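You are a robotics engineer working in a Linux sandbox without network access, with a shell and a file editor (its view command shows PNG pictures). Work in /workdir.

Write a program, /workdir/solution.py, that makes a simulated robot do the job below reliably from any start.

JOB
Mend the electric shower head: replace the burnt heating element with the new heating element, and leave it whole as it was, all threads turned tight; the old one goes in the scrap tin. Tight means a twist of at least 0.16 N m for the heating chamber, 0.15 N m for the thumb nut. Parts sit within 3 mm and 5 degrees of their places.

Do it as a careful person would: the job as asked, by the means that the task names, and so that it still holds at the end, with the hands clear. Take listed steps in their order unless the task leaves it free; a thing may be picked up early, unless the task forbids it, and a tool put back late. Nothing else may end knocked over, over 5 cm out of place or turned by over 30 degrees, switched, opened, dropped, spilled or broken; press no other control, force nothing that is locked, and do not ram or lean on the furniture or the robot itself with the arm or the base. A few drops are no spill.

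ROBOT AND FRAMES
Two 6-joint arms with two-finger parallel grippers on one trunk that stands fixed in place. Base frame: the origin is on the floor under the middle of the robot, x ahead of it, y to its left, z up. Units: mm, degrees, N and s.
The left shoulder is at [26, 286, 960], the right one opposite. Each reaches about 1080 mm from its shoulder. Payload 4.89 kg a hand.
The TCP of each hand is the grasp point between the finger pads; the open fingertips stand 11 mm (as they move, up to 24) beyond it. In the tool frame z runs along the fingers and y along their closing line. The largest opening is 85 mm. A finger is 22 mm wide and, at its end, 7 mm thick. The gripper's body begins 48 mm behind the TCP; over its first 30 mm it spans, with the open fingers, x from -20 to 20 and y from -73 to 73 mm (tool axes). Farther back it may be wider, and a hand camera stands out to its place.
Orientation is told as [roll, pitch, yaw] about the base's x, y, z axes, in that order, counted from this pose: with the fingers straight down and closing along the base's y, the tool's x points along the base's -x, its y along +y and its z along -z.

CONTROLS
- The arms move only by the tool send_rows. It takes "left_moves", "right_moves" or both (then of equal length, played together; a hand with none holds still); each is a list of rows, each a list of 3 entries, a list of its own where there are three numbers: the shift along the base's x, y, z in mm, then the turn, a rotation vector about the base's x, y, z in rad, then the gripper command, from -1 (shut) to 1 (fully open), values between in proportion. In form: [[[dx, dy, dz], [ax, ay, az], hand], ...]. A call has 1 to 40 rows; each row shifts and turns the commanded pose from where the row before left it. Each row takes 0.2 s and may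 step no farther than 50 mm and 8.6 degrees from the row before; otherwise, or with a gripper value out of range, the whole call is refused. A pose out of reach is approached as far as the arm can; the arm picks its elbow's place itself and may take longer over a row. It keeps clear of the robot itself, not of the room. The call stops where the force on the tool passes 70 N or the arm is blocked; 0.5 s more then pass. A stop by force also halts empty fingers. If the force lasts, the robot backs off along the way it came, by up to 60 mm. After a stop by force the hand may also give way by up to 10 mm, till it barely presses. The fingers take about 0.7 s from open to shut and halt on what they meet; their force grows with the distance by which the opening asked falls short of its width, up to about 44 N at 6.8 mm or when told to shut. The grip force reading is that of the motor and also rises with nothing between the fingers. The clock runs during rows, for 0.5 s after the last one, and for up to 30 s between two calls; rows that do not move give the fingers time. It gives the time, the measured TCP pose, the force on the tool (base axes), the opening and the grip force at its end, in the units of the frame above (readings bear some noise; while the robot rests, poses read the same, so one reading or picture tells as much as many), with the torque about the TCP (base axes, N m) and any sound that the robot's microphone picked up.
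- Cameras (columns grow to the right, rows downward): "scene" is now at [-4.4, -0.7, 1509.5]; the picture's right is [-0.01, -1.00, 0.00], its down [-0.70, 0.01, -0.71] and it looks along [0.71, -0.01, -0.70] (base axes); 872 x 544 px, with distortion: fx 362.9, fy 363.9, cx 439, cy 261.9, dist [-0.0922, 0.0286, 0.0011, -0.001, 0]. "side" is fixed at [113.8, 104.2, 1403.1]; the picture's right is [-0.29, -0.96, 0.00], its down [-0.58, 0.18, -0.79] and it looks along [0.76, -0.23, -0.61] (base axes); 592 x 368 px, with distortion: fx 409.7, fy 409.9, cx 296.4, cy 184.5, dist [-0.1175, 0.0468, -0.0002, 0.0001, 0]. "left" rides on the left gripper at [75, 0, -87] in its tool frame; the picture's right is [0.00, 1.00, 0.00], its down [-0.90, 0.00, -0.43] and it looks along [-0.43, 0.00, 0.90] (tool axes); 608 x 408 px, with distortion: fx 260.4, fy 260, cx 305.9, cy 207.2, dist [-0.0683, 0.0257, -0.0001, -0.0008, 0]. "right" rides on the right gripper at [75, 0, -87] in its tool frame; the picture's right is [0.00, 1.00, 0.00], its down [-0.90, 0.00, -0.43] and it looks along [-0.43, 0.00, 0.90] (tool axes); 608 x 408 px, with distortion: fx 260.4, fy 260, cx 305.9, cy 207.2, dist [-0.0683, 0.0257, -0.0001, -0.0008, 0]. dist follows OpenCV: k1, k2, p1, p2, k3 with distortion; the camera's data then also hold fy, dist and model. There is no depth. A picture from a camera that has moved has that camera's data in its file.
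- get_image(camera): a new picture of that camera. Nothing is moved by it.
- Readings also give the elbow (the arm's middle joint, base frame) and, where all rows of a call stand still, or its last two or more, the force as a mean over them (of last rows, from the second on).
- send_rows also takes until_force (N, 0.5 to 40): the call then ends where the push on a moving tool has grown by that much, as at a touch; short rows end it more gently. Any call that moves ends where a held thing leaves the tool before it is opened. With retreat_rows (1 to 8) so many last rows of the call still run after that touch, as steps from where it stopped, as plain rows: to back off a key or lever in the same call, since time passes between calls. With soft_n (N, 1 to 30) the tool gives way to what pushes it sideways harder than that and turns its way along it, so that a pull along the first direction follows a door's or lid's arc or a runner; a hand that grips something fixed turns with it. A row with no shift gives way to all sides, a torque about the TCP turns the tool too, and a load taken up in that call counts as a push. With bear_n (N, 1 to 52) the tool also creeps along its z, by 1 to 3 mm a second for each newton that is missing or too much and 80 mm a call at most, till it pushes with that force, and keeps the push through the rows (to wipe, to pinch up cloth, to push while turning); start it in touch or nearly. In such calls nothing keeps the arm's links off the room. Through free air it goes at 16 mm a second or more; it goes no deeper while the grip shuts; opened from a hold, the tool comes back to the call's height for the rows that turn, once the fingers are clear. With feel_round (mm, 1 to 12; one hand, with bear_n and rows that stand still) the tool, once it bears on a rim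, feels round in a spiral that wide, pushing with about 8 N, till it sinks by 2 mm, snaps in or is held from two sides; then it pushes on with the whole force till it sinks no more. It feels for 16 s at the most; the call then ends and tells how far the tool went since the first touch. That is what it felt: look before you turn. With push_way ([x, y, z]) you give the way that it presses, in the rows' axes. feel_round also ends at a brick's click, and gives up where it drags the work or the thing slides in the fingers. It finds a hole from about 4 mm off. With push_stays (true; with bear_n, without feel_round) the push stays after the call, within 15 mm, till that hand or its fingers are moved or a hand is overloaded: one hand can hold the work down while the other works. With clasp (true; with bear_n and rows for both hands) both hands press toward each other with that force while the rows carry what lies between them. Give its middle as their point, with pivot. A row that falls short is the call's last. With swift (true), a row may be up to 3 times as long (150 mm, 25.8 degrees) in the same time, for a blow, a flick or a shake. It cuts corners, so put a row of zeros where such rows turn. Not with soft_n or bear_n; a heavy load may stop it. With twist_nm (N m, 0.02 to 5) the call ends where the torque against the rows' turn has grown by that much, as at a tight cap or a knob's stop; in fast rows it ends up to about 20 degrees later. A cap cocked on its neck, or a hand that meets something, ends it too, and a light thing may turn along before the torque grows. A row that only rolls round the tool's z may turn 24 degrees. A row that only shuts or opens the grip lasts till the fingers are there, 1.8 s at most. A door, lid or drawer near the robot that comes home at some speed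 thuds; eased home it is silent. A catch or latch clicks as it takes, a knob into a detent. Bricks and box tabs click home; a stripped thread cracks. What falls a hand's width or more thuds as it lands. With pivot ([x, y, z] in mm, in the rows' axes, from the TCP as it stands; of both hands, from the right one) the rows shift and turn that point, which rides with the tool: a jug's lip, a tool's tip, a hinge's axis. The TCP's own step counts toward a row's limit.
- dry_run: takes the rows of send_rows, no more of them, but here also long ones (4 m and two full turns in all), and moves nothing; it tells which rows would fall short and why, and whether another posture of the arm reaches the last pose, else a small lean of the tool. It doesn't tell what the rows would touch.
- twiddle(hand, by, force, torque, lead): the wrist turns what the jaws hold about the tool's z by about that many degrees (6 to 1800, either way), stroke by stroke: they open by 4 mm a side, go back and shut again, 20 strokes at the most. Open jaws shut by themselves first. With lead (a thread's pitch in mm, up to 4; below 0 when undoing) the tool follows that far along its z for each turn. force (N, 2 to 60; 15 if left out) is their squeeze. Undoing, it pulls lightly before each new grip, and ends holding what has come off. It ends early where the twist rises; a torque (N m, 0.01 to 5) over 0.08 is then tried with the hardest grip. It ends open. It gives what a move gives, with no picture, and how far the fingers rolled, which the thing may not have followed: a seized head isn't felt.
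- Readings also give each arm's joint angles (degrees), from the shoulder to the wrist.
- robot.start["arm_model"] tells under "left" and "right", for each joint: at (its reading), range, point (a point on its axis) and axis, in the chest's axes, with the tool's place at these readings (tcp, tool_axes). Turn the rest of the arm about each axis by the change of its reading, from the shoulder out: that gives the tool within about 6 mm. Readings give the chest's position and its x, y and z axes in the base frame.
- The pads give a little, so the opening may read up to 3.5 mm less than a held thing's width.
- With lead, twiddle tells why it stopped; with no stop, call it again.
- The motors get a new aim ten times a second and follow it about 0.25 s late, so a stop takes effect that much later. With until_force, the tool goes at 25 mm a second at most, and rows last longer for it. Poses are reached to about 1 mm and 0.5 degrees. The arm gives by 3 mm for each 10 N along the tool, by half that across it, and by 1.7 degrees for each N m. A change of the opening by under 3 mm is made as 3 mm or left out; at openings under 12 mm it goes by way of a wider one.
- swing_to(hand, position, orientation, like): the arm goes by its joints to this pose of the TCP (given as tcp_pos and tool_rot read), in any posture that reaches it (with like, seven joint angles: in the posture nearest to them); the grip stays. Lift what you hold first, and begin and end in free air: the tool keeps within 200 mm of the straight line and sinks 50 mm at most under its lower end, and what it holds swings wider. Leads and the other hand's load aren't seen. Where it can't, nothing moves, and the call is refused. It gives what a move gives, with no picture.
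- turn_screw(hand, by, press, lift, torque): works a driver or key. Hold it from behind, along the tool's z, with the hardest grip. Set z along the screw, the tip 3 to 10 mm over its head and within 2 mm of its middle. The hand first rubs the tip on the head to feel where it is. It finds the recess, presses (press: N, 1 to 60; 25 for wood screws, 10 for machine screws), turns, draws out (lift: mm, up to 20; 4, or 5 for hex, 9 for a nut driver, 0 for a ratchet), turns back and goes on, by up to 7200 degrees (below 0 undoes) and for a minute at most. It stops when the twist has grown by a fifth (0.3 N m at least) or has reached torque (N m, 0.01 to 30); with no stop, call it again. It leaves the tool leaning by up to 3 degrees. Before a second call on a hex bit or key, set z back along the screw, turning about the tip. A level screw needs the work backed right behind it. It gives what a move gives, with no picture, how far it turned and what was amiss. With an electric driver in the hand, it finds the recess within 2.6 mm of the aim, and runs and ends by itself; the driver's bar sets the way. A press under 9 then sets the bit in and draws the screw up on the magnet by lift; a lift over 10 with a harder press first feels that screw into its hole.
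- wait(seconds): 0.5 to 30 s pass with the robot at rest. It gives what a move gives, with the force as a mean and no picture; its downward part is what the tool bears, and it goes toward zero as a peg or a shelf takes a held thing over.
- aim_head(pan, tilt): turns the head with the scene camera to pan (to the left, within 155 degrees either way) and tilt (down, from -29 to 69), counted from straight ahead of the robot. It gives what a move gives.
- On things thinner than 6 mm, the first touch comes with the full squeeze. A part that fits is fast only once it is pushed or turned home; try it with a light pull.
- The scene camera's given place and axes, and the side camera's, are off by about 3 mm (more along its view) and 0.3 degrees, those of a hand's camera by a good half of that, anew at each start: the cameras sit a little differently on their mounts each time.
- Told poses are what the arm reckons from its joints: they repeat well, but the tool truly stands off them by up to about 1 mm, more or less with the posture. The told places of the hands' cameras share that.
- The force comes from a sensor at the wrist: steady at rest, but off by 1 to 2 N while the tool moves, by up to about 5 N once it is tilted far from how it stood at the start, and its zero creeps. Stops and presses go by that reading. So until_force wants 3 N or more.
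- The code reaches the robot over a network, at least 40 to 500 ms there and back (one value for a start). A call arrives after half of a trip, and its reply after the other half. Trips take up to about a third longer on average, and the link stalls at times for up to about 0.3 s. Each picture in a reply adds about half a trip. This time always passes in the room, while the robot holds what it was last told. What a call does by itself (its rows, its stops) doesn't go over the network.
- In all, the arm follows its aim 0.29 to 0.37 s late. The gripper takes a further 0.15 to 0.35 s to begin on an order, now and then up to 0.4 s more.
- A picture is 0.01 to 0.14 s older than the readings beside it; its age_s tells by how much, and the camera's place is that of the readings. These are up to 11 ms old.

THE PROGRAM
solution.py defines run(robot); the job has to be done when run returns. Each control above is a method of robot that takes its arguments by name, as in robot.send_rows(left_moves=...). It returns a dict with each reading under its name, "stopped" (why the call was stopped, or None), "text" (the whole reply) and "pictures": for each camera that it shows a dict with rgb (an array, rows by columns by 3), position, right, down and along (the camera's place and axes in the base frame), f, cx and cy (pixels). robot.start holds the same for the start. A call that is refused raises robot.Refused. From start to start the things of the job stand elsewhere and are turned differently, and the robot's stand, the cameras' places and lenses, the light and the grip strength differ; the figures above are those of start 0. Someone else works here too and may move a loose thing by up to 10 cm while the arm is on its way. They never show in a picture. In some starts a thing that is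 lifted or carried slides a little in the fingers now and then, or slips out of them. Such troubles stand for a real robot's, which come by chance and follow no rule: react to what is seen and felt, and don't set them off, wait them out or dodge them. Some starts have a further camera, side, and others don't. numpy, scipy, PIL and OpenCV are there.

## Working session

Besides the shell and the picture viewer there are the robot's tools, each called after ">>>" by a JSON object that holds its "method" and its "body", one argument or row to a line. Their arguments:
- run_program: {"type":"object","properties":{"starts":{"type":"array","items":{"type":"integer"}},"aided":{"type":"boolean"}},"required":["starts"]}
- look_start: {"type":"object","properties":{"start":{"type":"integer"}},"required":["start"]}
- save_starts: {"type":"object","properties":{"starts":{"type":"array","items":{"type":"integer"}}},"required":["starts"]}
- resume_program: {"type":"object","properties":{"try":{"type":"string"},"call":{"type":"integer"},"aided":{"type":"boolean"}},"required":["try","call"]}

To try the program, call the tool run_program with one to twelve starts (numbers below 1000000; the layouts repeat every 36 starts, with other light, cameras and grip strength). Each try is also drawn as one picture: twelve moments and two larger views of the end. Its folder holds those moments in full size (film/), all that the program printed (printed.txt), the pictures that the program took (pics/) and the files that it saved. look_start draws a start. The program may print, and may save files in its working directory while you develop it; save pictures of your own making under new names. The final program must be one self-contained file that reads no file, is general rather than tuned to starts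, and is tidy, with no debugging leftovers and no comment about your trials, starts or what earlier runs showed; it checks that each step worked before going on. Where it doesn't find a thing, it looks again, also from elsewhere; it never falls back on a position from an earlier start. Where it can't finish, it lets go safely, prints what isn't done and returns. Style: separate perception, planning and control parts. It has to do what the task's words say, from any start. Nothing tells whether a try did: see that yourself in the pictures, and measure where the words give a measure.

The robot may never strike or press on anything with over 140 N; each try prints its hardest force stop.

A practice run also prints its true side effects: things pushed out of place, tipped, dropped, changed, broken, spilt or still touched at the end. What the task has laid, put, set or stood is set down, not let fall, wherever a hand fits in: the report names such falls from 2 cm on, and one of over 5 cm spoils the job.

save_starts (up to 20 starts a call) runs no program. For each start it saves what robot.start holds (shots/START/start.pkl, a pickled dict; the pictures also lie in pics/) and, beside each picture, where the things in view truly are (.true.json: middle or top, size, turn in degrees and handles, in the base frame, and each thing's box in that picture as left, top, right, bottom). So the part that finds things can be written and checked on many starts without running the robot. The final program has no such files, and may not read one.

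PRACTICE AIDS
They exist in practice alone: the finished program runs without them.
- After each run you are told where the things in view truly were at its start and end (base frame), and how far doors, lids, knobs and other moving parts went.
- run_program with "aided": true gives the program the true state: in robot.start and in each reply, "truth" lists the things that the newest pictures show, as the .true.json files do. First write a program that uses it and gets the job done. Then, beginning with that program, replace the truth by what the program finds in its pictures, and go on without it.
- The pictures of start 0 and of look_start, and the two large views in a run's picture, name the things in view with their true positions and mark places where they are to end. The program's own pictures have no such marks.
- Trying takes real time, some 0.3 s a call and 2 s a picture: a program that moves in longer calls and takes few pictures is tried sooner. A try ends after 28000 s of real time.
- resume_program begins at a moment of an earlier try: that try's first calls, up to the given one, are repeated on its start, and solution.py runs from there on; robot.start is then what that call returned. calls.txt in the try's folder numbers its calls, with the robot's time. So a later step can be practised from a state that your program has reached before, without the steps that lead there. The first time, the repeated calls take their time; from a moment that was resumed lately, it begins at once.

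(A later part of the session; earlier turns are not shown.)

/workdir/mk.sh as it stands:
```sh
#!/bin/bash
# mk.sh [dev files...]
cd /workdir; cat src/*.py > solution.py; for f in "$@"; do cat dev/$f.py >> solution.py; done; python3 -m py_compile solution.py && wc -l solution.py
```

```bash
cd /workdir; cat src/40_kin.py; cat dev/log.py; cat dev/fake.py; cat dev/fake_plan.txt
```

```text
# ======================================================================================
# Planning
# ======================================================================================

HEADROOM = 16.0     # kept between a hand, or what it holds, and a thing that it passes over
AMPLE = 50.0        # a gap so wide that a wider one is no better
CARRY_HEIGHT = STUD_TOP + HEADROOM + 4      # at which a held part's foot passes over all things
LIFTS = (0.0, 20.0, 45.0, 85.0, CARRY_HEIGHT)       # at which a part's way up from the table is checked
AT_EASE = np.array([4, 4, 14, 4, 4, 3])     # left of each joint's range in a pose that is aimed for
IN_PASSING = AT_EASE / 2


class Kinematics:
    """Closed-form model of one arm, in its elbow-up posture, and the balls that fill its shape."""

    def __init__(self, start, hand):
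        model = start["arm_model"][hand]
        points = np.array(model["point"], float)
        axes = np.array(model["axis"], float)
        self.side = 1.0 if hand == "right" else -1.0
        self.shoulder = points[0] + np.array(start["chest position"])
        across = axes[1]
        flat = points - np.outer(points @ across, across)
        tool_z = axes[6] * self.side
        self.upper = np.linalg.norm(flat[3] - flat[1])
        self.fore = np.linalg.norm(flat[4] - flat[3])
        self.wrist = abs((points[6] - points[5]) @ axes[5])
        self.flange = (np.array(model["tcp"]) - points[5]) @ tool_z
        self.offset = (points[5] - points[0]) @ across
        self.limits = np.array(model["range"], float)[[0, 1, 3, 4, 5, 6]]
        self.limits[4] = (18, 162)      # beyond these, two axes of the wrist come into line

    def solve(self, positions, axes):
        """Joint angles (n by 6) and the arm's joints in space for n poses; NaN where out of reach."""
        positions, axes = np.reshape(positions, (-1, 3)), np.reshape(axes, (-1, 3, 3))
        tool_x, tool_z = axes[:, :, 0], axes[:, :, 2]
        centre = positions - self.flange * tool_z
        rel = centre - self.shoulder
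        with np.errstate(invalid="ignore", divide="ignore"):
            swing = np.arctan2(rel[:, 1], rel[:, 0]) - np.arcsin(self.offset / np.hypot(rel[:, 0], rel[:, 1]))
            out = np.stack([np.cos(swing), np.sin(swing), 0 * swing], 1)
            across = np.cross(UP, out)
            link = np.cross(tool_z, across)
            link /= np.linalg.norm(link, axis=1, keepdims=True)
            knee = centre - self.wrist * link
            far, high = np.sum((knee - self.shoulder) * out, 1), knee[:, 2] - self.shoulder[2]
            bend = np.arccos((far ** 2 + high ** 2 - self.upper ** 2 - self.fore ** 2) / (2 * self.upper * self.fore))
            lift = np.arctan2(far, high) - np.arctan2(self.fore * np.sin(bend), self.upper + self.fore * np.cos(bend))
            nod = lift + bend - np.arctan2(-link[:, 2], np.sum(link * out, 1))
            lean = np.arccos(self.side * np.sum(tool_z * across, 1))
        roll = self.side * np.arctan2(np.sum(np.cross(-link, tool_x) * tool_z, 1), -np.sum(link * tool_x, 1))
        angles = np.degrees(np.stack([self.side * swing, lift, bend, nod, lean, roll], 1))
        elbow = self.shoulder + self.upper * (np.sin(lift)[:, None] * out + np.cos(lift)[:, None] * UP)
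        return angles, dict(across=across * self.side, elbow=elbow, knee=knee, link=link, centre=centre)

    def reaches(self, positions, axes, spare=AT_EASE):
        """Whether each pose is reached with every joint so far short of its end."""
        angles, _ = self.solve(positions, axes)
        with np.errstate(invalid="ignore"):
            return np.all((angles > self.limits[:, 0] + spare) & (angles < self.limits[:, 1] - spare), 1)

    def drawn_in(self, pose):
        """A pose shifted level toward the shoulder till it is reached; unchanged if that does not help."""
        shifts = np.outer(np.arange(0, 300, 4), at(heading(bearing(self.shoulder - pose.position)), 0))
        return pose.shifted(shifts[np.argmax(self.reaches(pose.position + shifts, [pose.axes] * len(shifts)))])

    def wrist_angle(self, pose):
        """The last joint's angle, counted as a turn about the tool's z."""
        return float(self.solve(pose.position, pose.axes)[0][0, 5] * self.side)

    def glide(self, start, goal, step):
        """Poses at even steps from one pose to another, rolling the way round that the last joint allows."""
        normal = np.cross(start.axes[:, 2], goal.axes[:, 2])
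        angle = np.arctan2(np.linalg.norm(normal), start.axes[:, 2] @ goal.axes[:, 2])
        swing = normal / max(np.linalg.norm(normal), 1e-9) * angle
        roll = bearing((start.axes.T @ Rotation.from_rotvec(-swing).as_matrix() @ goal.axes)[:, 0])
        roll += 360 * np.round(np.nan_to_num(self.wrist_angle(goal) - self.wrist_angle(start) - roll) / 360)
        shift = goal.position - start.position
        count = int(np.ceil(max(np.linalg.norm(shift) / step, np.hypot(np.degrees(angle), roll) / 8.3, 1)))
        return [Pose(start.position + shift * share,
                     Rotation.from_rotvec(swing * share).as_matrix() @ start.axes @ turn(UP, roll * share))
                for share in np.arange(1, count + 1) / count]

    def balls(self, positions, axes, opening, grasp=None):
        """Centres (n by m by 3) and radii (m) of balls that cover the arm, its hand and what it holds."""
        positions, axes = np.reshape(positions, (-1, 3)), np.reshape(axes, (-1, 3, 3))
        _, j = self.solve(positions, axes)
        tool_z, across = axes[:, :, 2], j["across"]
        links = [(self.shoulder + 138 * across, j["elbow"] + 138 * across, 62, 8),
                 (j["elbow"] + 150 * across, j["elbow"] - 20 * across, 84, 4),
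                 (j["elbow"] + 7 * across, j["knee"] - 127 * across, 46, 10),
                 (j["knee"] - 145 * across, j["knee"], 46, 5),
                 (j["knee"] - 25 * j["link"], j["centre"], 46, 4),
                 (j["centre"] - 25 * tool_z, j["centre"] + 95 * tool_z, 46, 4)]
        centres = [a + (b - a) * t for a, b, _, n in links for t in np.linspace(0, 1, n)]
        radii = [r for _, _, r, n in links for _ in range(n)]
        hand = np.concatenate([hand_balls(opening), grasp.balls()]) if grasp else hand_balls(opening)
        in_space = positions[:, None] + np.einsum("nij,mj->nmi", axes, hand[:, :3])
        return np.concatenate([np.stack(centres, 1), in_space], 1), np.concatenate([radii, hand[:, 3]])


def hand_balls(opening):
    """Balls (x, y, z, radius in the tool's frame) that cover the gripper and its camera."""
    half, tip = opening / 2, finger_reach(opening)
    balls = [(0, 0, -118, 42), (0, 0, -92, 40), (0, 0, -72, 28), (52, 0, -112, 20), (78, 0, -96, 24),
             (-42, -10, -118, 20), (-42, 10, -118, 20), (-42, -10, -98, 20), (-42, 10, -98, 20)]
    for side in (-1, 1):
        balls += [(x, side * (half + 4), tip - z, 7) for x in (-6, 6) for z in (6, 18, 30)]
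        balls += [(x, side * (half + 12), tip - 48, 14) for x in (-7, 7)]
        balls += [(0, side * (half * 0.5 + 36), -42, 17), (0, side * (half * 0.25 + 44), -68, 19)]
    return np.array(balls, float)


# ---------------- dev: logging and data set ----------------
import pickle, sys, traceback, time
_n=[0]
_out=open('log.txt','w',buffering=1); _print=print
def log(*a): _print(*a,file=_out)
def print(*a):
    _print('[%d]'%_calls[0],*a); log('SAY',*a)
    if str(a[0]).startswith('Stopped'): log(traceback.format_exc())
_init=Bench.__init__; _job=[]
def _keep(self,robot): _job.append(self); _init(self,robot)
Bench.__init__=_keep
def _where():
    f=sys._getframe(2); names=[]; part=''
    while f:
        s=f.f_locals.get('self')
        if type(s).__name__=='Repair' and f.f_code.co_name not in('run','go','<lambda>','persist','bring','look','pose_over','views_of'):
            names.append(f.f_code.co_name)
        p=f.f_locals.get('part')
        if isinstance(p,Part): part=p.name.split()[-1 if 'element' not in p.name else 0]+':'
        f=f.f_back
    return part+'/'.join(names[::-1])
_call=Rig.call; _last_truth={}; _calls=[0]
def _logged(self,control,**a):
    r=_call(self,control,**a); _calls[0]+=1
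    h='left' if 'left_moves' in a else 'right'
    if control=='send_rows':
        rows=a[h+'_moves']; d=np.sum([x[0] for x in rows],0); w=np.degrees(np.sum([x[1] for x in rows],0))
        o=' '.join('%s=%s'%(k[:4],v) for k,v in a.items() if 'moves' not in k)
        st=r['stopped'] or ''
        st='TOUCH' if 'changed by as much' in st else 'TWIST' if 'torque grew' in st else st and 'STOP '+st[:230]
        s='%3d %.0f %s %s n%d %s %s g%.0f %s > p%s y%.0f F%s T%.2f w%.1f %s %s'%(_calls[0],r['time'],_where(),h[0].upper(),len(rows),'d%s'%d.round(1).tolist() if np.abs(d).max()>.05 else '','w%s'%w.round().astype(int).tolist() if np.abs(w).max()>.5 else '',(rows[-1][2]+1)*42.5,o,r[h+'_tcp_pos'],r[h+'_tool_rot'][2],r[h+'_wrist_force'],r[h+'_ft_torque'][2],r[h+'_gripper_width'],'HEARD '+str(r['heard']) if r.get('heard') else '',st)
        log(' '.join(s.replace(', ',',').split()))
        odd=[k for k in r if not k.startswith(('time','left_','right_','chest','head','text','stopped','pictures','truth','heard','right joints','left joints'))]
        if odd: log('      ODD',{k:r[k] for k in odd})
    return r
Rig.call=_logged
_view=Rig.view; _truth={}
def _saved(self,camera,picture):
    v=_view(self,camera,picture); truth=self.readings.get('truth') or []
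    v.truth={t['name']:t for t in truth}; _n[0]+=1; _truth.update(v.truth)
    job=_job[-1]
    L=job.layout; where=_where()
    rec=dict(camera=camera,where=where,pic={**picture,'rgb':cv2.imencode('.png',picture['rgb'])[1]},truth=v.truth,mount=self.mount,
        arms={h:(a.pose.position,a.pose.axes,a.opening,*a.balls()) for h,a in self.arms.items()},
        fitted=[p.name for p in L.fitted],laid={p.name:s.xy for p,s in L.laid.items()},held=job.grasp and job.grasp.part.name,foot=job.grasp and job.grasp.foot,
        head=L.head and (L.head.xy,L.head.yaw),block=L.block and (L.block.xy,L.block.yaw),tin=L.tin and (L.tin.xy,L.tin.yaw),hold=bool(job.left.held_width))
    pickle.dump(rec,open('d%03d.pkl'%_n[0],'wb'))
    line=''
    for name,t in v.truth.items():
        c=np.array(t.get('centre',t.get('top')),float); old=_last_truth.get(name)
        if job.grasp and name==job.grasp.part.name:
            p=self.arms['right'].pose; line+=' | HELD foot %s tilt %s spin %s'%(((c-p.position)@p.axes+[0,0,job.grasp.part.height/2]).round(1).tolist(),t.get('tilt'),round(wrap(t.get('yaw',0)-p.yaw)))
        elif old is not None and (np.abs(old[0]-c)[:2 if 'tin' in name else 3].max()>1.5 or abs((old[1] or 0)-(t.get('tilt') or 0))>2):
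            line+=' | NOW %s %s tilt %s yaw %s'%(name,c.tolist(),t.get('tilt'),t.get('yaw'))
        _last_truth[name]=(c,t.get('tilt'))
    log(('%3d PIC d%03d %s %s%s'%(_calls[0],_n[0],camera,where,line)).replace(', ',','))
    return v
Rig.view=_saved
def _fmt(x):
    if isinstance(x,Spot):
        best=min(_truth.values(),key=lambda t:distance(t.get('centre',t.get('top')),x.xy),default=None)
        return 'Spot(%.1f,%.1f,%.1f%s)'%(*x.xy,x.yaw,' lying'*x.lying)+(' true %s %s %s'%(best['name'],best.get('centre',best.get('top'))[:2],best.get('yaw')) if best else '')
    if isinstance(x,Grasp): return 'foot%s'%x.foot.round(1).tolist()
    if isinstance(x,tuple): return ' '.join(_fmt(y) for y in x)
    if isinstance(x,np.ndarray): return str(x.round(4).tolist())
    return '%.1f'%x if isinstance(x,float) else str(x)
_depth=[0]
def _spy(name):
    f=globals()[name]
    def g(*a,**k):
        t=time.process_time(); _depth[0]+=1
        try: r=f(*a,**k)
        finally: _depth[0]-=1
        if not _depth[0]: log(('    = %s %s (%.1fs)'%(name,_fmt(r),time.process_time()-t)).replace(', ',','))
        return r
    globals()[name]=g
for _name in ('find_near','find_part','find_within','find_head','calibrate','find_held','find_seated','lies_in_tin'): _spy(_name)
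_route=Planner.route; _nr=[0]
def _route2(self,arm,goal,grasp=None,wanted=14.0):
    r=_route(self,arm,goal,grasp,wanted)
    if r is None and _nr[0]<12:
        _nr[0]+=1; L=self.layout
        pickle.dump(dict(hand=arm.hand,goal=(goal.position,goal.axes),wanted=wanted,obst=L.obstacles(),tallest=L.tallest,
            grasp=grasp and (grasp.part.name,grasp.foot,grasp.lean),arms={a.hand:(a.pose.position,a.pose.axes,a.opening) for a in (self.left,self.right)}),open('noway%02d.pkl'%_nr[0],'wb'))
        log('    NOWAY %d'%_nr[0],arm.hand,_where(),goal.position.round(),self.gaps(arm,[arm.pose,goal],arm.opening,grasp).round(1))
    return r
Planner.route=_route2

# ---------------- dev: troubles made on purpose ----------------
import os
_start=int(os.getcwd().rsplit('start',1)[-1]) if 'start' in os.getcwd() else 0
_FAKE=eval(open('/workdir/dev/fake_plan.txt').read()).get(_start,())
log('FAKE',_start,_FAKE)
_release=Bench.release_head; _done=set()
def _push(self):
    if 'head' in _FAKE and 'head' not in _done and self.left.held_width and OLD in self.layout.in_tin:
        _done.add('head'); d=_FAKE['head']; way=heading(self.planner.outward(self.layout.head.xy)+d[1])*d[0]
        self.left.follow(self.left.model.glide(self.left.aim,self.left.aim.shifted(at(way,0)),5.0))
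    _release(self)
Bench.release_head=_push
_lay=Repair.lay_aside
def _lay2(self,part):
    _lay(self,part); key='far '+part.name
    if key in _FAKE and key not in _done:
        _done.add(key); L=self.layout; spot=L.laid[part]; g=Grasp.planned(part,25.0); self.release_head()
        posts=L.obstacles(but=(part,)); sh=self.right.model.shoulder
        c=[xy for xy in grid(spot.xy,260,260,8).reshape(-1,2) if _FAKE[key]<distance(xy,sh)<_FAKE[key]+25 and (np.linalg.norm(posts[:,:2]-xy,axis=1)-posts[:,2]).min()>part.radius+25 and L.table.room_at(xy)[0]>part.radius+20]
        self.right.open(part.width+24)
        for xy in sorted(c,key=lambda xy:distance(xy,spot.xy))[:200:5]:
            y0,g0=self.planner.best_yaw(lambda yaw:[g.upright(spot.xy,h,yaw) for h in(0,50,136)],part.width+24,but=(part,))
            y1,g1=self.planner.best_yaw(lambda yaw:[g.upright(xy,h,yaw) for h in(0,50,136)],part.width+24,but=(part,))
            if min(g0,g1)>8: break
        else: return log('no far place')
        self.go(g.upright(spot.xy,95,y0)); self.close_on(g,spot.pose); L.take(part); self.rise(16+part.hang,6.0)
        self.go(self.grasp.upright(xy,20,y1)); self.right.feel(self.grasp.upright(xy,-9,y1),3.5,2.5); self.let_go(part.height+10); L.laid[part]=spot
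        log('FAKE moved',part.name,spot.xy,xy)
Repair.lay_aside=_lay2
if 'short' in _FAKE:
    _in=Planner.in_reach
    Planner.in_reach=lambda self,xy,h:_in(self,xy+_FAKE['short']*heading(self.outward(xy)),h)
_go=Bench.go
def _go2(self,goal):
    w=_where(); key=self.grasp and 'slip '+self.grasp.part.name
    if key in _FAKE and key not in _done and _FAKE[key][0] in w and distance(goal.position,self.right.aim.position)>40:
        _done.add(key); right=self.right; poses=[]; here=right.aim
        for c in self.planner.route(right,goal,self.grasp): poses+=right.model.glide(here,c,32.0); here=c
        far=[distance(p.position,right.aim.position)/distance(goal.position,right.aim.position) for p in poses]
        k=next(i for i,f in enumerate(far) if f>=_FAKE[key][1])
        if k: right.follow(poses[:k])
        right.held_width=None; right.asked=self.grasp.part.width+10; right.follow(poses[k:k+3]); right.grip(0)
        right.held_width=None
        raise Setback('FAKE slip')
    _go(self,goal)
Bench.go=_go2
def _toppling(name):
    f=getattr(Repair,name)
    def g(self,part):
        key='topple '+part.name
        if key in _FAKE and key not in _done and _FAKE[key][0]==name:
            _done.add(key); right=self.right; self.release_head(); real=self.grasp
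            self.grasp=Grasp.planned(FACE); spot=self.planner.resting_place(self.grasp); self.grasp=real; self.planner.tried_places.pop()
            tilt=45 if part is CHAMBER else 25
            for way in _FAKE[key][1]+np.array([0,30,-30,60,-60,90,-90,120,-120,180]):
                way=way+self.planner.outward(spot.xy); rot=turn(UP,way)@turn(LEFTWARD,tilt)
                foot=at(spot.xy-25*heading(way),TABLE_Z+(20 if part is CHAMBER else 6))
                ok=[p for p in (real.around(Pose(foot,rot),way+f) for f in (0,180)) if self.planner.gaps(right,[p,p.advanced(-70)],part.width+30).min()>5 and self.planner.route(right,p,real)]
                if ok: break
            self.go(ok[0]); right.open(85); self.grasp=None; right.move([right.aim.advanced(-70)])
            raise Setback('FAKE topple')
        f(self,part)
    setattr(Repair,name,g)
for _name in ('lay_aside','put_on','scrap','plug_in'): _toppling(_name)
def _dropping(name):
    f=getattr(Repair,name)
    def g(self,part):
        key='drop '+part.name
        if key in _FAKE and key not in _done and _FAKE[key][0]==name:
            _done.add(key); right=self.right; _,off,way=_FAKE[key]
            if name!='lay_aside': self.over_head(part)
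            p=self.grasp.upright(self.layout.head.xy+off*heading(way),self.layout.head_top+16,right.aim.yaw); right.move([p])
            right.held_width=None; right.asked=part.width+10; right.follow([p.raised(5),p.raised(10),p.raised(15)]); right.grip(0); right.held_width=None
            raise Setback('FAKE drop')
        f(self,part)
    setattr(Repair,name,g)
for _name in ('lay_aside','put_on','scrap','plug_in'): _dropping(_name)
_lower=Repair.lower_into_place
def _lower2(self,*a):
    key='askew '+self.grasp.part.name
    if key in _FAKE and key not in _done:
        _done.add(key); self.grasp.foot=self.grasp.foot+_FAKE[key]
    _lower(self,*a)
Repair.lower_into_place=_lower2
{440:{'drop seal ring':('lay_aside',28,0),'drop thumb nut':('put_on',0,0)},
 441:{'drop thumb nut':('lay_aside',0,0),'drop seal ring':('put_on',0,0)},
 442:{'drop thumb nut':('lay_aside',30,90),'drop seal ring':('put_on',6,90)},
 443:{'drop seal ring':('lay_aside',0,0),'askew seal ring':(-4.4,0,6.6)},
 444:{'drop spray face':('lay_aside',0,0),'drop sieve disc':('lay_aside',0,0),'askew seal ring':(4,0,0)},
 445:{'drop heating chamber':('lay_aside',0,0),'drop sieve disc':('put_on',3,0)},
 446:{'drop burnt heating element':('scrap',0,0)},
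 447:{'drop new heating element':('plug_in',0,0)},
 448:{'drop heating chamber':('put_on',0,0),'drop spray face':('put_on',3,0)},
 449:{'drop thumb nut':('lay_aside',3,200),'drop seal ring':('lay_aside',3,200)},
 450:{'askew thumb nut':(4,0,0),'askew sieve disc':(4,0,0)},
 451:{'askew heating chamber':(4,0,0),'askew new heating element':(3,0,0),'askew spray face':(4,0,0)}}
```

```bash
cd /workdir; cat fuzz.py; cat fz.sh; cat t_crop.py; cat dset.py; cat sm.sh; cat /tmp/ed1.py
```

```text
"""Kinematic stand-in for the robot: runs the whole job with true perception, to find planner dead ends."""
import sys,pickle,glob,time,traceback,os,ds
os.environ['OMP_NUM_THREADS']=os.environ['OPENBLAS_NUM_THREADS']='1'
import lib
from lib import *
MAPS=pickle.load(open('v/maps.pkl','rb')); W=None; VERB=False
def caller(n=2): return sys._getframe(n).f_code.co_name
def where():
    f=sys._getframe(1); names=[]; part=''
    while f:
        if isinstance(f.f_locals.get('self'),Repair) and f.f_code.co_name not in('run','<lambda>','persist','bring'): names.append(f.f_code.co_name)
        if isinstance(f.f_locals.get('part'),Part): part=f.f_locals['part'].name.split()[-1 if 'element' not in f.f_locals['part'].name else 0]+':'
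        f=f.f_back
    return part+'/'.join(names[::-1])
def note(s):
    W.notes.append(s)
    if VERB: print('   NOTE',s)
lib.print=lambda s:note(s[:70]+' @'+W.last)
class World: pass
class SimArm(Arm):
    def __init__(s,rig,hand):
        s.rig,s.hand=rig,hand; s.model=Kinematics(rig.readings,hand); s._pose=Arm.pose.fget(s); s._opening=85.; s.aim,s.asked,s.held_width=s._pose,85.,None
    pose=property(lambda s:s._pose); opening=property(lambda s:s._opening); lift=twist=0.0
    def tare(s): pass
    def ease(s): pass
    def open(s,o):
        s.asked=s._opening=min(o,85.); s.held_width=None
    def grip(s,width,squeeze=0.): s._opening=s.held_width=width; return True
    def tug(s): return caller()!='unscrew'
    def nudge(s,height,step=1.5,still=2):
        s.rig.heard='snap'
        if height>0: s.send([(UP*height,np.zeros(3))])
    def feel(s,goal,force,step=5.):
        touch=force in(3.5,4.0)
        r=s.follow(s.model.glide(s.aim,goal.raised(9) if touch else goal,15.))
        return touch or bool(r)
    def send(s,steps,still=0,**o):
        poses=[]; p=s.aim; W.last=where()
        for a,b in steps: p=Pose(p.position+a,Rotation.from_rotvec(b).as_matrix()@p.axes); poses.append(p)
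        if not poses: return None
        W.rows+=len(poses); pos,ax=np.array([q.position for q in poses]),np.array([q.axes for q in poses])
        ok=s.model.reaches(pos,ax,np.array([0,0,1,0,-12,0])); n=len(poses) if ok.all() else int(np.argmin(ok)); why=None if ok.all() else 'out of reach'
        if n:
            c,r=s.model.balls(pos[:n],ax[:n],s._opening,W.job.grasp if s.hand=='right' and s.held_width else None); other=s.rig.arms['left' if s.hand=='right' else 'right']
            g=gaps_to_balls(c,r,*other.balls())
            if g.min()<3 and 'stand_up' not in W.last: n=int(np.argmax(g<3)); why='meets other arm'
            if n:
                g=gaps_to_posts(c[:n],r,W.hard).min()
                if g<0: note('HIT leaflet %.0f %s @%s'%(g,s.hand,W.last))
                if caller(3)=='move' and caller(4) in('go','go_left','near_pipe','survey'):
                    g=gaps_to_posts(c[:n],r,true_layout().posts()).min()
                    if g<-3: note('HIT thing %.0f %s @%s'%(g,s.hand,W.last))
                s.aim=poses[n-1]; s._pose=s.aim.shifted(W.rng.normal(0,.35,3))
        if VERB: print(s.hand[0],W.last,len(poses),s.aim.position.round(),round(s.aim.yaw),why or '')
        if why: note('STOP %s %s @%s'%(s.hand,why,W.last)); s.aim=s._pose
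        return why
def true_layout():
    L=copy(W.job.layout); L.head=W.head; L.block=W.block; L.tin=W.tin; L.laid={p:W.laid.get(p,s) for p,s in L.laid.items()}; return L
class SimView:
    def __init__(s,pose): s.tool=pose
    def past(s,g): return s
    between=past
    def sees(s,xy):
        if s.tool is None: return True
        l=s.tool.local(at(xy,TABLE_Z+20))-(75,0,-87); z=l@(-.43,0,.9); return z>0 and abs(l[1]/z)<1.1 and -.75<l@(-.9,0,-.43)/z<.42
class SimRig(Rig):
    def __init__(s,robot): s.readings=dict(robot); s.arms={h:SimArm(s,h) for h in('left','right')}; s.heard=''; s.mount=None
    def first_views(s): return [SimView(None)]
    def look(s,c): return SimView(s.arms[c].pose if c=='right' else None)
    def face(s,xy): pass
lib.Rig=SimRig
def seen(spot): return Spot(spot.xy+W.rng.normal(0,.5,2),spot.yaw+W.rng.normal(0,.5),spot.lying)
def thing(shape):
    if shape in(BLOCK,SLOT,SPARE): return W.block
    if shape is TIN: return W.tin
    for d in(SHAPES,LYING_SHAPES):
        for p,sh in d.items():
            if sh is shape: return W.laid.get(p)
    return W.head
def f_near(view,shape,guess):
    t=thing(shape); return seen(t) if t and distance(t.xy,guess.xy)<9 and view.sees(t.xy) else None
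def f_in(t,views,tiles): return seen(t) if t and len(tiles) and np.abs(np.array(tiles)-t.xy).max(1).min()<36 and any(v.sees(t.xy) for v in views) else None
lib.find_near=f_near; lib.find_within=lambda v,sh,tiles,others=():f_in(thing(sh),v,tiles); lib.find_head=lambda v,tiles,f:f_in(W.head,[v],tiles)
lib.find_part=lambda v,p,tiles:f_in(W.laid.get(p),[v],tiles); lib.calibrate=lambda v,h,f:(seen(W.head),None); lib.find_held=lambda v,g:g
lib.find_seated=lambda v,h,p:None if caller()=='locate' else 0.; lib.lies_in_tin=lambda v,t:OLD not in W.laid
def add(self,views):
    self.seen,self.wood,self.floor=W.map; _add(self,[])
_add=TableMap.add; TableMap.add=add
def spin(self,part):
    self.regrip(part,0.,clockwise=False); self.right.roll(self.right.roll_room()[0]*W.rng.random())
Repair.screw_on=spin
def wrapm(cls,name,before=None,after=None):
    f=getattr(cls,name)
    def g(self,*a,**k):
        if before: before(self,*a)
        r=f(self,*a,**k)
        if after: after(self,*a)
        return r
    setattr(cls,name,g)
def put(self,top):
    if caller(3)=='lay_aside': W.laid[self.grasp.part]=Spot(self.right.pose.point(self.grasp.foot)[:2],0.)
wrapm(Repair,'let_go',before=put)
wrapm(Repair,'close_on',after=lambda self,g,p:W.laid.pop(g.part,None))
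def drawn(self):
    if self.left.held_width and caller(3)=='shift_head':
        new=Spot(self.left.pose.point(W.in_left.position)[:2],W.head.yaw+wrap(self.left.pose.yaw-W.left_yaw)); note('drew %.0f mm %.0f deg'%(distance(new.xy,W.head.xy),wrap(new.yaw-W.head.yaw))); W.head=new
def held(self,pose): W.in_left=Pose(self.left.pose.local(W.head.pose.position),None); W.left_yaw=self.left.pose.yaw
wrapm(Bench,'release_head',before=drawn); wrapm(Bench,'close_on_pipe',after=held)
def free_place(xy,radius,but,least,most):
    L=true_layout(); posts=np.concatenate([L.posts(but),L.table.clutter]); 
    if but==('head',): posts=posts[np.linalg.norm(posts[:,:2]-xy,axis=1)>100]
    if but==('block',) or but==('tin',): posts=posts[np.linalg.norm(posts[:,:2]-xy,axis=1)>77]
    if W.job.left.held_width:
        c,r=W.job.left.balls(); low=c[:,2]-r<TABLE_Z+60; posts=np.concatenate([posts,np.column_stack([c[low,:2],r[low],r[low]])])
    for _ in range(40):
        new=xy+heading(W.rng.uniform(0,360))*W.rng.uniform(least,most)
        if (np.linalg.norm(posts[:,:2]-new,axis=1)-posts[:,2]).min()>radius+W.margin and L.table.room_at(new)[0]>radius*.7+15: return new
    return xy
def meddle(key):
    def f(self,*a):
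        k=key if key!='part' else a[0]
        if W.move==k or W.move=='block' and k is NEW and NEW in self.layout.in_block:
            t={'head':W.head,'tin':W.tin,'block':W.block}.get(W.move) or W.laid.get(k)
            if t:
                r={'head':62,'tin':70,'block':48}.get(W.move) or k.radius
                new=free_place(t.xy,r,(W.move,),60,100); note('moved %s %s>%s'%(getattr(W.move,'name',W.move),t.xy.round(),new.round())); t.xy=new; W.move=None
    return f
wrapm(Repair,'over_part',before=meddle('part')); wrapm(Repair,'scrap',before=meddle('tin')); wrapm(Bench,'hold_head',before=meddle('head'))
def slipping(name):
    def f(self,part):
        if W.slip==(name,part):
            W.slip=None; right=self.right; self.rise(self.layout.tallest+HEADROOM+self.grasp.foot[2]); xy=free_place(right.pose.position[:2],max(part.radius,part.height/2*(part in LYING_SHAPES)),(),0,130)
            if np.any(xy!=right.pose.position[:2]):
                W.laid[part]=Spot(xy,W.rng.uniform(0,360),not part.stands or part is CHAMBER and W.rng.random()<.5); right.held_width=None
                note('slip %s %s lying %s'%(part.name,xy.round(),W.laid[part].lying)); raise Setback('slipped')
    return f
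for n in('lay_aside','put_on','scrap','plug_in'): wrapm(Repair,n,before=slipping(n))
_starts={}
def one(seed,jitter,trouble):
    global W
    W=World(); rng=W.rng=np.random.default_rng(seed); keys=sorted(MAPS); s=keys[seed%len(keys)]; m=MAPS[s]; W.notes=[]; W.rows=0; W.last=''; W.laid={}; W.margin=8
    if s not in _starts: _starts[s]={k:v for k,v in ds.start(s%36)[0].items() if k!='pictures'}
    seen_,wood,floor=(m[k].astype(float) for k in('seen','wood','floor'))
    for k,r in(('head',105),('tin',100)):
        near=(np.linalg.norm(TableMap.CELLS-m[k][0],axis=2)<r)&(floor<.4*seen_); wood[near]=seen_[near]
    W.map=seen_,wood,floor
    W.head,W.block,W.tin=(Spot(m[k][0]+rng.uniform(-1,1,2)*jitter*a,m[k][1]+rng.uniform(-1,1)*jitter*b) for k,a,b in(('head',1,1),('block',1,1),('tin',.7,1)))
    lf=m['T'].get('leaflet'); W.hard=np.zeros((0,4)) if not lf else np.array([(*Spot(lf['xy'],lf['yaw']).point(a,-72+.55*z,0)[:2],4,TABLE_Z+z) for a in range(-185,186,20) for z in range(15,266,25)])
    W.move=W.slip=None
    if trouble==1: W.move=[NUT,SEAL,FACE,SIEVE,CHAMBER,'head','head','head','tin','block'][rng.integers(10)]
    if trouble==2: W.slip=[(n,p) for n in('lay_aside','put_on') for p in PARTS[:5]].__add__([('scrap',OLD),('plug_in',NEW)])[rng.integers(12)]
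    t=time.time(); W.job=Repair(_starts[s]); W.job.run()
    bad=any(n.startswith('Stopped') for n in W.notes); odd=[n for n in W.notes if not n.startswith(('Setback: slipped',)) and 'not where it had been' not in n]
    out=[]
    for n in odd:
        if n not in out: out.append(n)
    print('FAIL' if bad else 'warn' if any(not n.startswith(('moved','slip')) for n in odd) else 'ok  ',seed,'L%d'%(s%36),'%.0fs'%(time.time()-t),W.rows,' | '.join(out),flush=True)
if __name__=='__main__':
    a,b,jitter,trouble=map(int,sys.argv[1:5]); VERB=a+1==b
    for seed in range(a,b): one(seed,jitter,trouble)
#!/bin/bash
# fz.sh from to jitter trouble [name]
cd /workdir; export OMP_NUM_THREADS=1 OPENBLAS_NUM_THREADS=1; m=$(( ($1+$2)/2 )); n=${5:-f}
python3 fuzz.py $1 $m $3 $4 > /tmp/${n}a.txt 2>&1 & python3 fuzz.py $m $2 $3 $4 > /tmp/${n}b.txt 2>&1; wait
cat /tmp/${n}a.txt /tmp/${n}b.txt > /tmp/$n.txt; cut -c1-4 /tmp/$n.txt | sort | uniq -c | tr '\n' ' '; echo; grep -v '^ok' /tmp/$n.txt | sed -E 's/Not done[^@]*//; s/Setback: //g; s/the (right|left) hand/\1/g; s#/g/#/#g; s#/g\b##g' | cut -c1-${W:-300}
import dset,sys,cv2,numpy as np
# t_crop.py cols half name run/dNNN...
cols,half,name=int(sys.argv[1]),int(sys.argv[2]),sys.argv[3]; ims=[]
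for f in sys.argv[4:]:
    r=dset.load('runs/%s.pkl'%f); t=[t for n,t in r['truth'].items() if name in n]
    if not t: continue
    v=dset.view(r); im,M=dset.crop(r,v,t[0]['centre'],half,320); cv2.putText(im,'%s t%s'%(f[4:],t[0].get('tilt')),(3,14),0,.5,(255,0,0),1); ims.append(im)
while len(ims)%cols: ims.append(ims[0]*0)
cv2.imwrite('v/a.png',np.vstack([np.hstack(ims[i:i+cols]) for i in range(0,len(ims),cols)]))
import pickle, glob, cv2, numpy as np, os
def load(f):
    r=pickle.load(open(f,'rb')); r['pic']['rgb']=cv2.imdecode(r['pic']['rgb'],1); r['bgr']=r['pic']['rgb'][...,::-1].copy(); r['file']=f; return r
def files(run): return sorted(glob.glob('runs/%s*/d*.pkl'%run))
def view(r,L=None):
    import lib
    L=L or lib
    arms={h:(L.Pose(a[0],a[1]),a[2],a[3],a[4]) for h,a in r['arms'].items()}
    return L.View(r['pic'],arms,r['camera'] if r['camera'] in arms else None)
def crop(r,v,point,half,size=360):
    u=v.project(np.array(point,float)); s=size/2/half
    M=np.array([[s,0,size/2-s*u[0]],[0,s,size/2-s*u[1]]])
    return cv2.warpAffine(r['bgr'],M,(size,size),flags=cv2.INTER_CUBIC),M
#!/bin/bash
# sm.sh RUN: one summary per try
cd /workdir; for r in runs/$1_start*; do echo "== ${r#runs/} $(tail -1 $r/calls.txt|cut -d' ' -f1,2) seated: $(grep '= find_seated' $r/log.txt | awk '{print $3}' | tr '\n' ' ')tin: $(grep '= lies_in' $r/log.txt | awk '{print substr($3,1,1)}' | tr -d '\n') None: $(grep -o '= find_[a-z]* None' $r/log.txt | cut -c8-11 | tr '\n' ',') wind $(grep -c wind_in $r/log.txt) pecks $(grep 'lower_into_place R' $r/log.txt | grep -c 'unti=4') $(grep 'tighten R' $r/log.txt | awk '{for(i=1;i<=NF;i++) if($i ~ /^T-?[0-9]/) t=$i; split($3,a,":"); last[a[1]]=t; n[a[1]]++} END{for(k in last) printf "%s %s n%d; ",k,last[k],n[k]}') $(grep -o 'HEARD.*' $r/log.txt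 | cut -c7-30 | tr -d ' '| tr '\n' ',') $(grep -c SAY $r/log.txt)say $(grep -c STOP $r/log.txt)stop"; done
import re
def sub(f,a,b,n=1):
    s=open(f).read(); assert s.count(a)>=1,(f,a); assert n!=1 or s.count(a)==1,(f,a,s.count(a)); open(f,'w').write(s.replace(a,b))
def between(f,a,b,new):
    s=open(f).read(); i=s.index(a); j=s.index(b,i); open(f,'w').write(s[:i]+new+s[j:])
```

```bash
cd /workdir; ./mk.sh
```

```text
2050 solution.py
```

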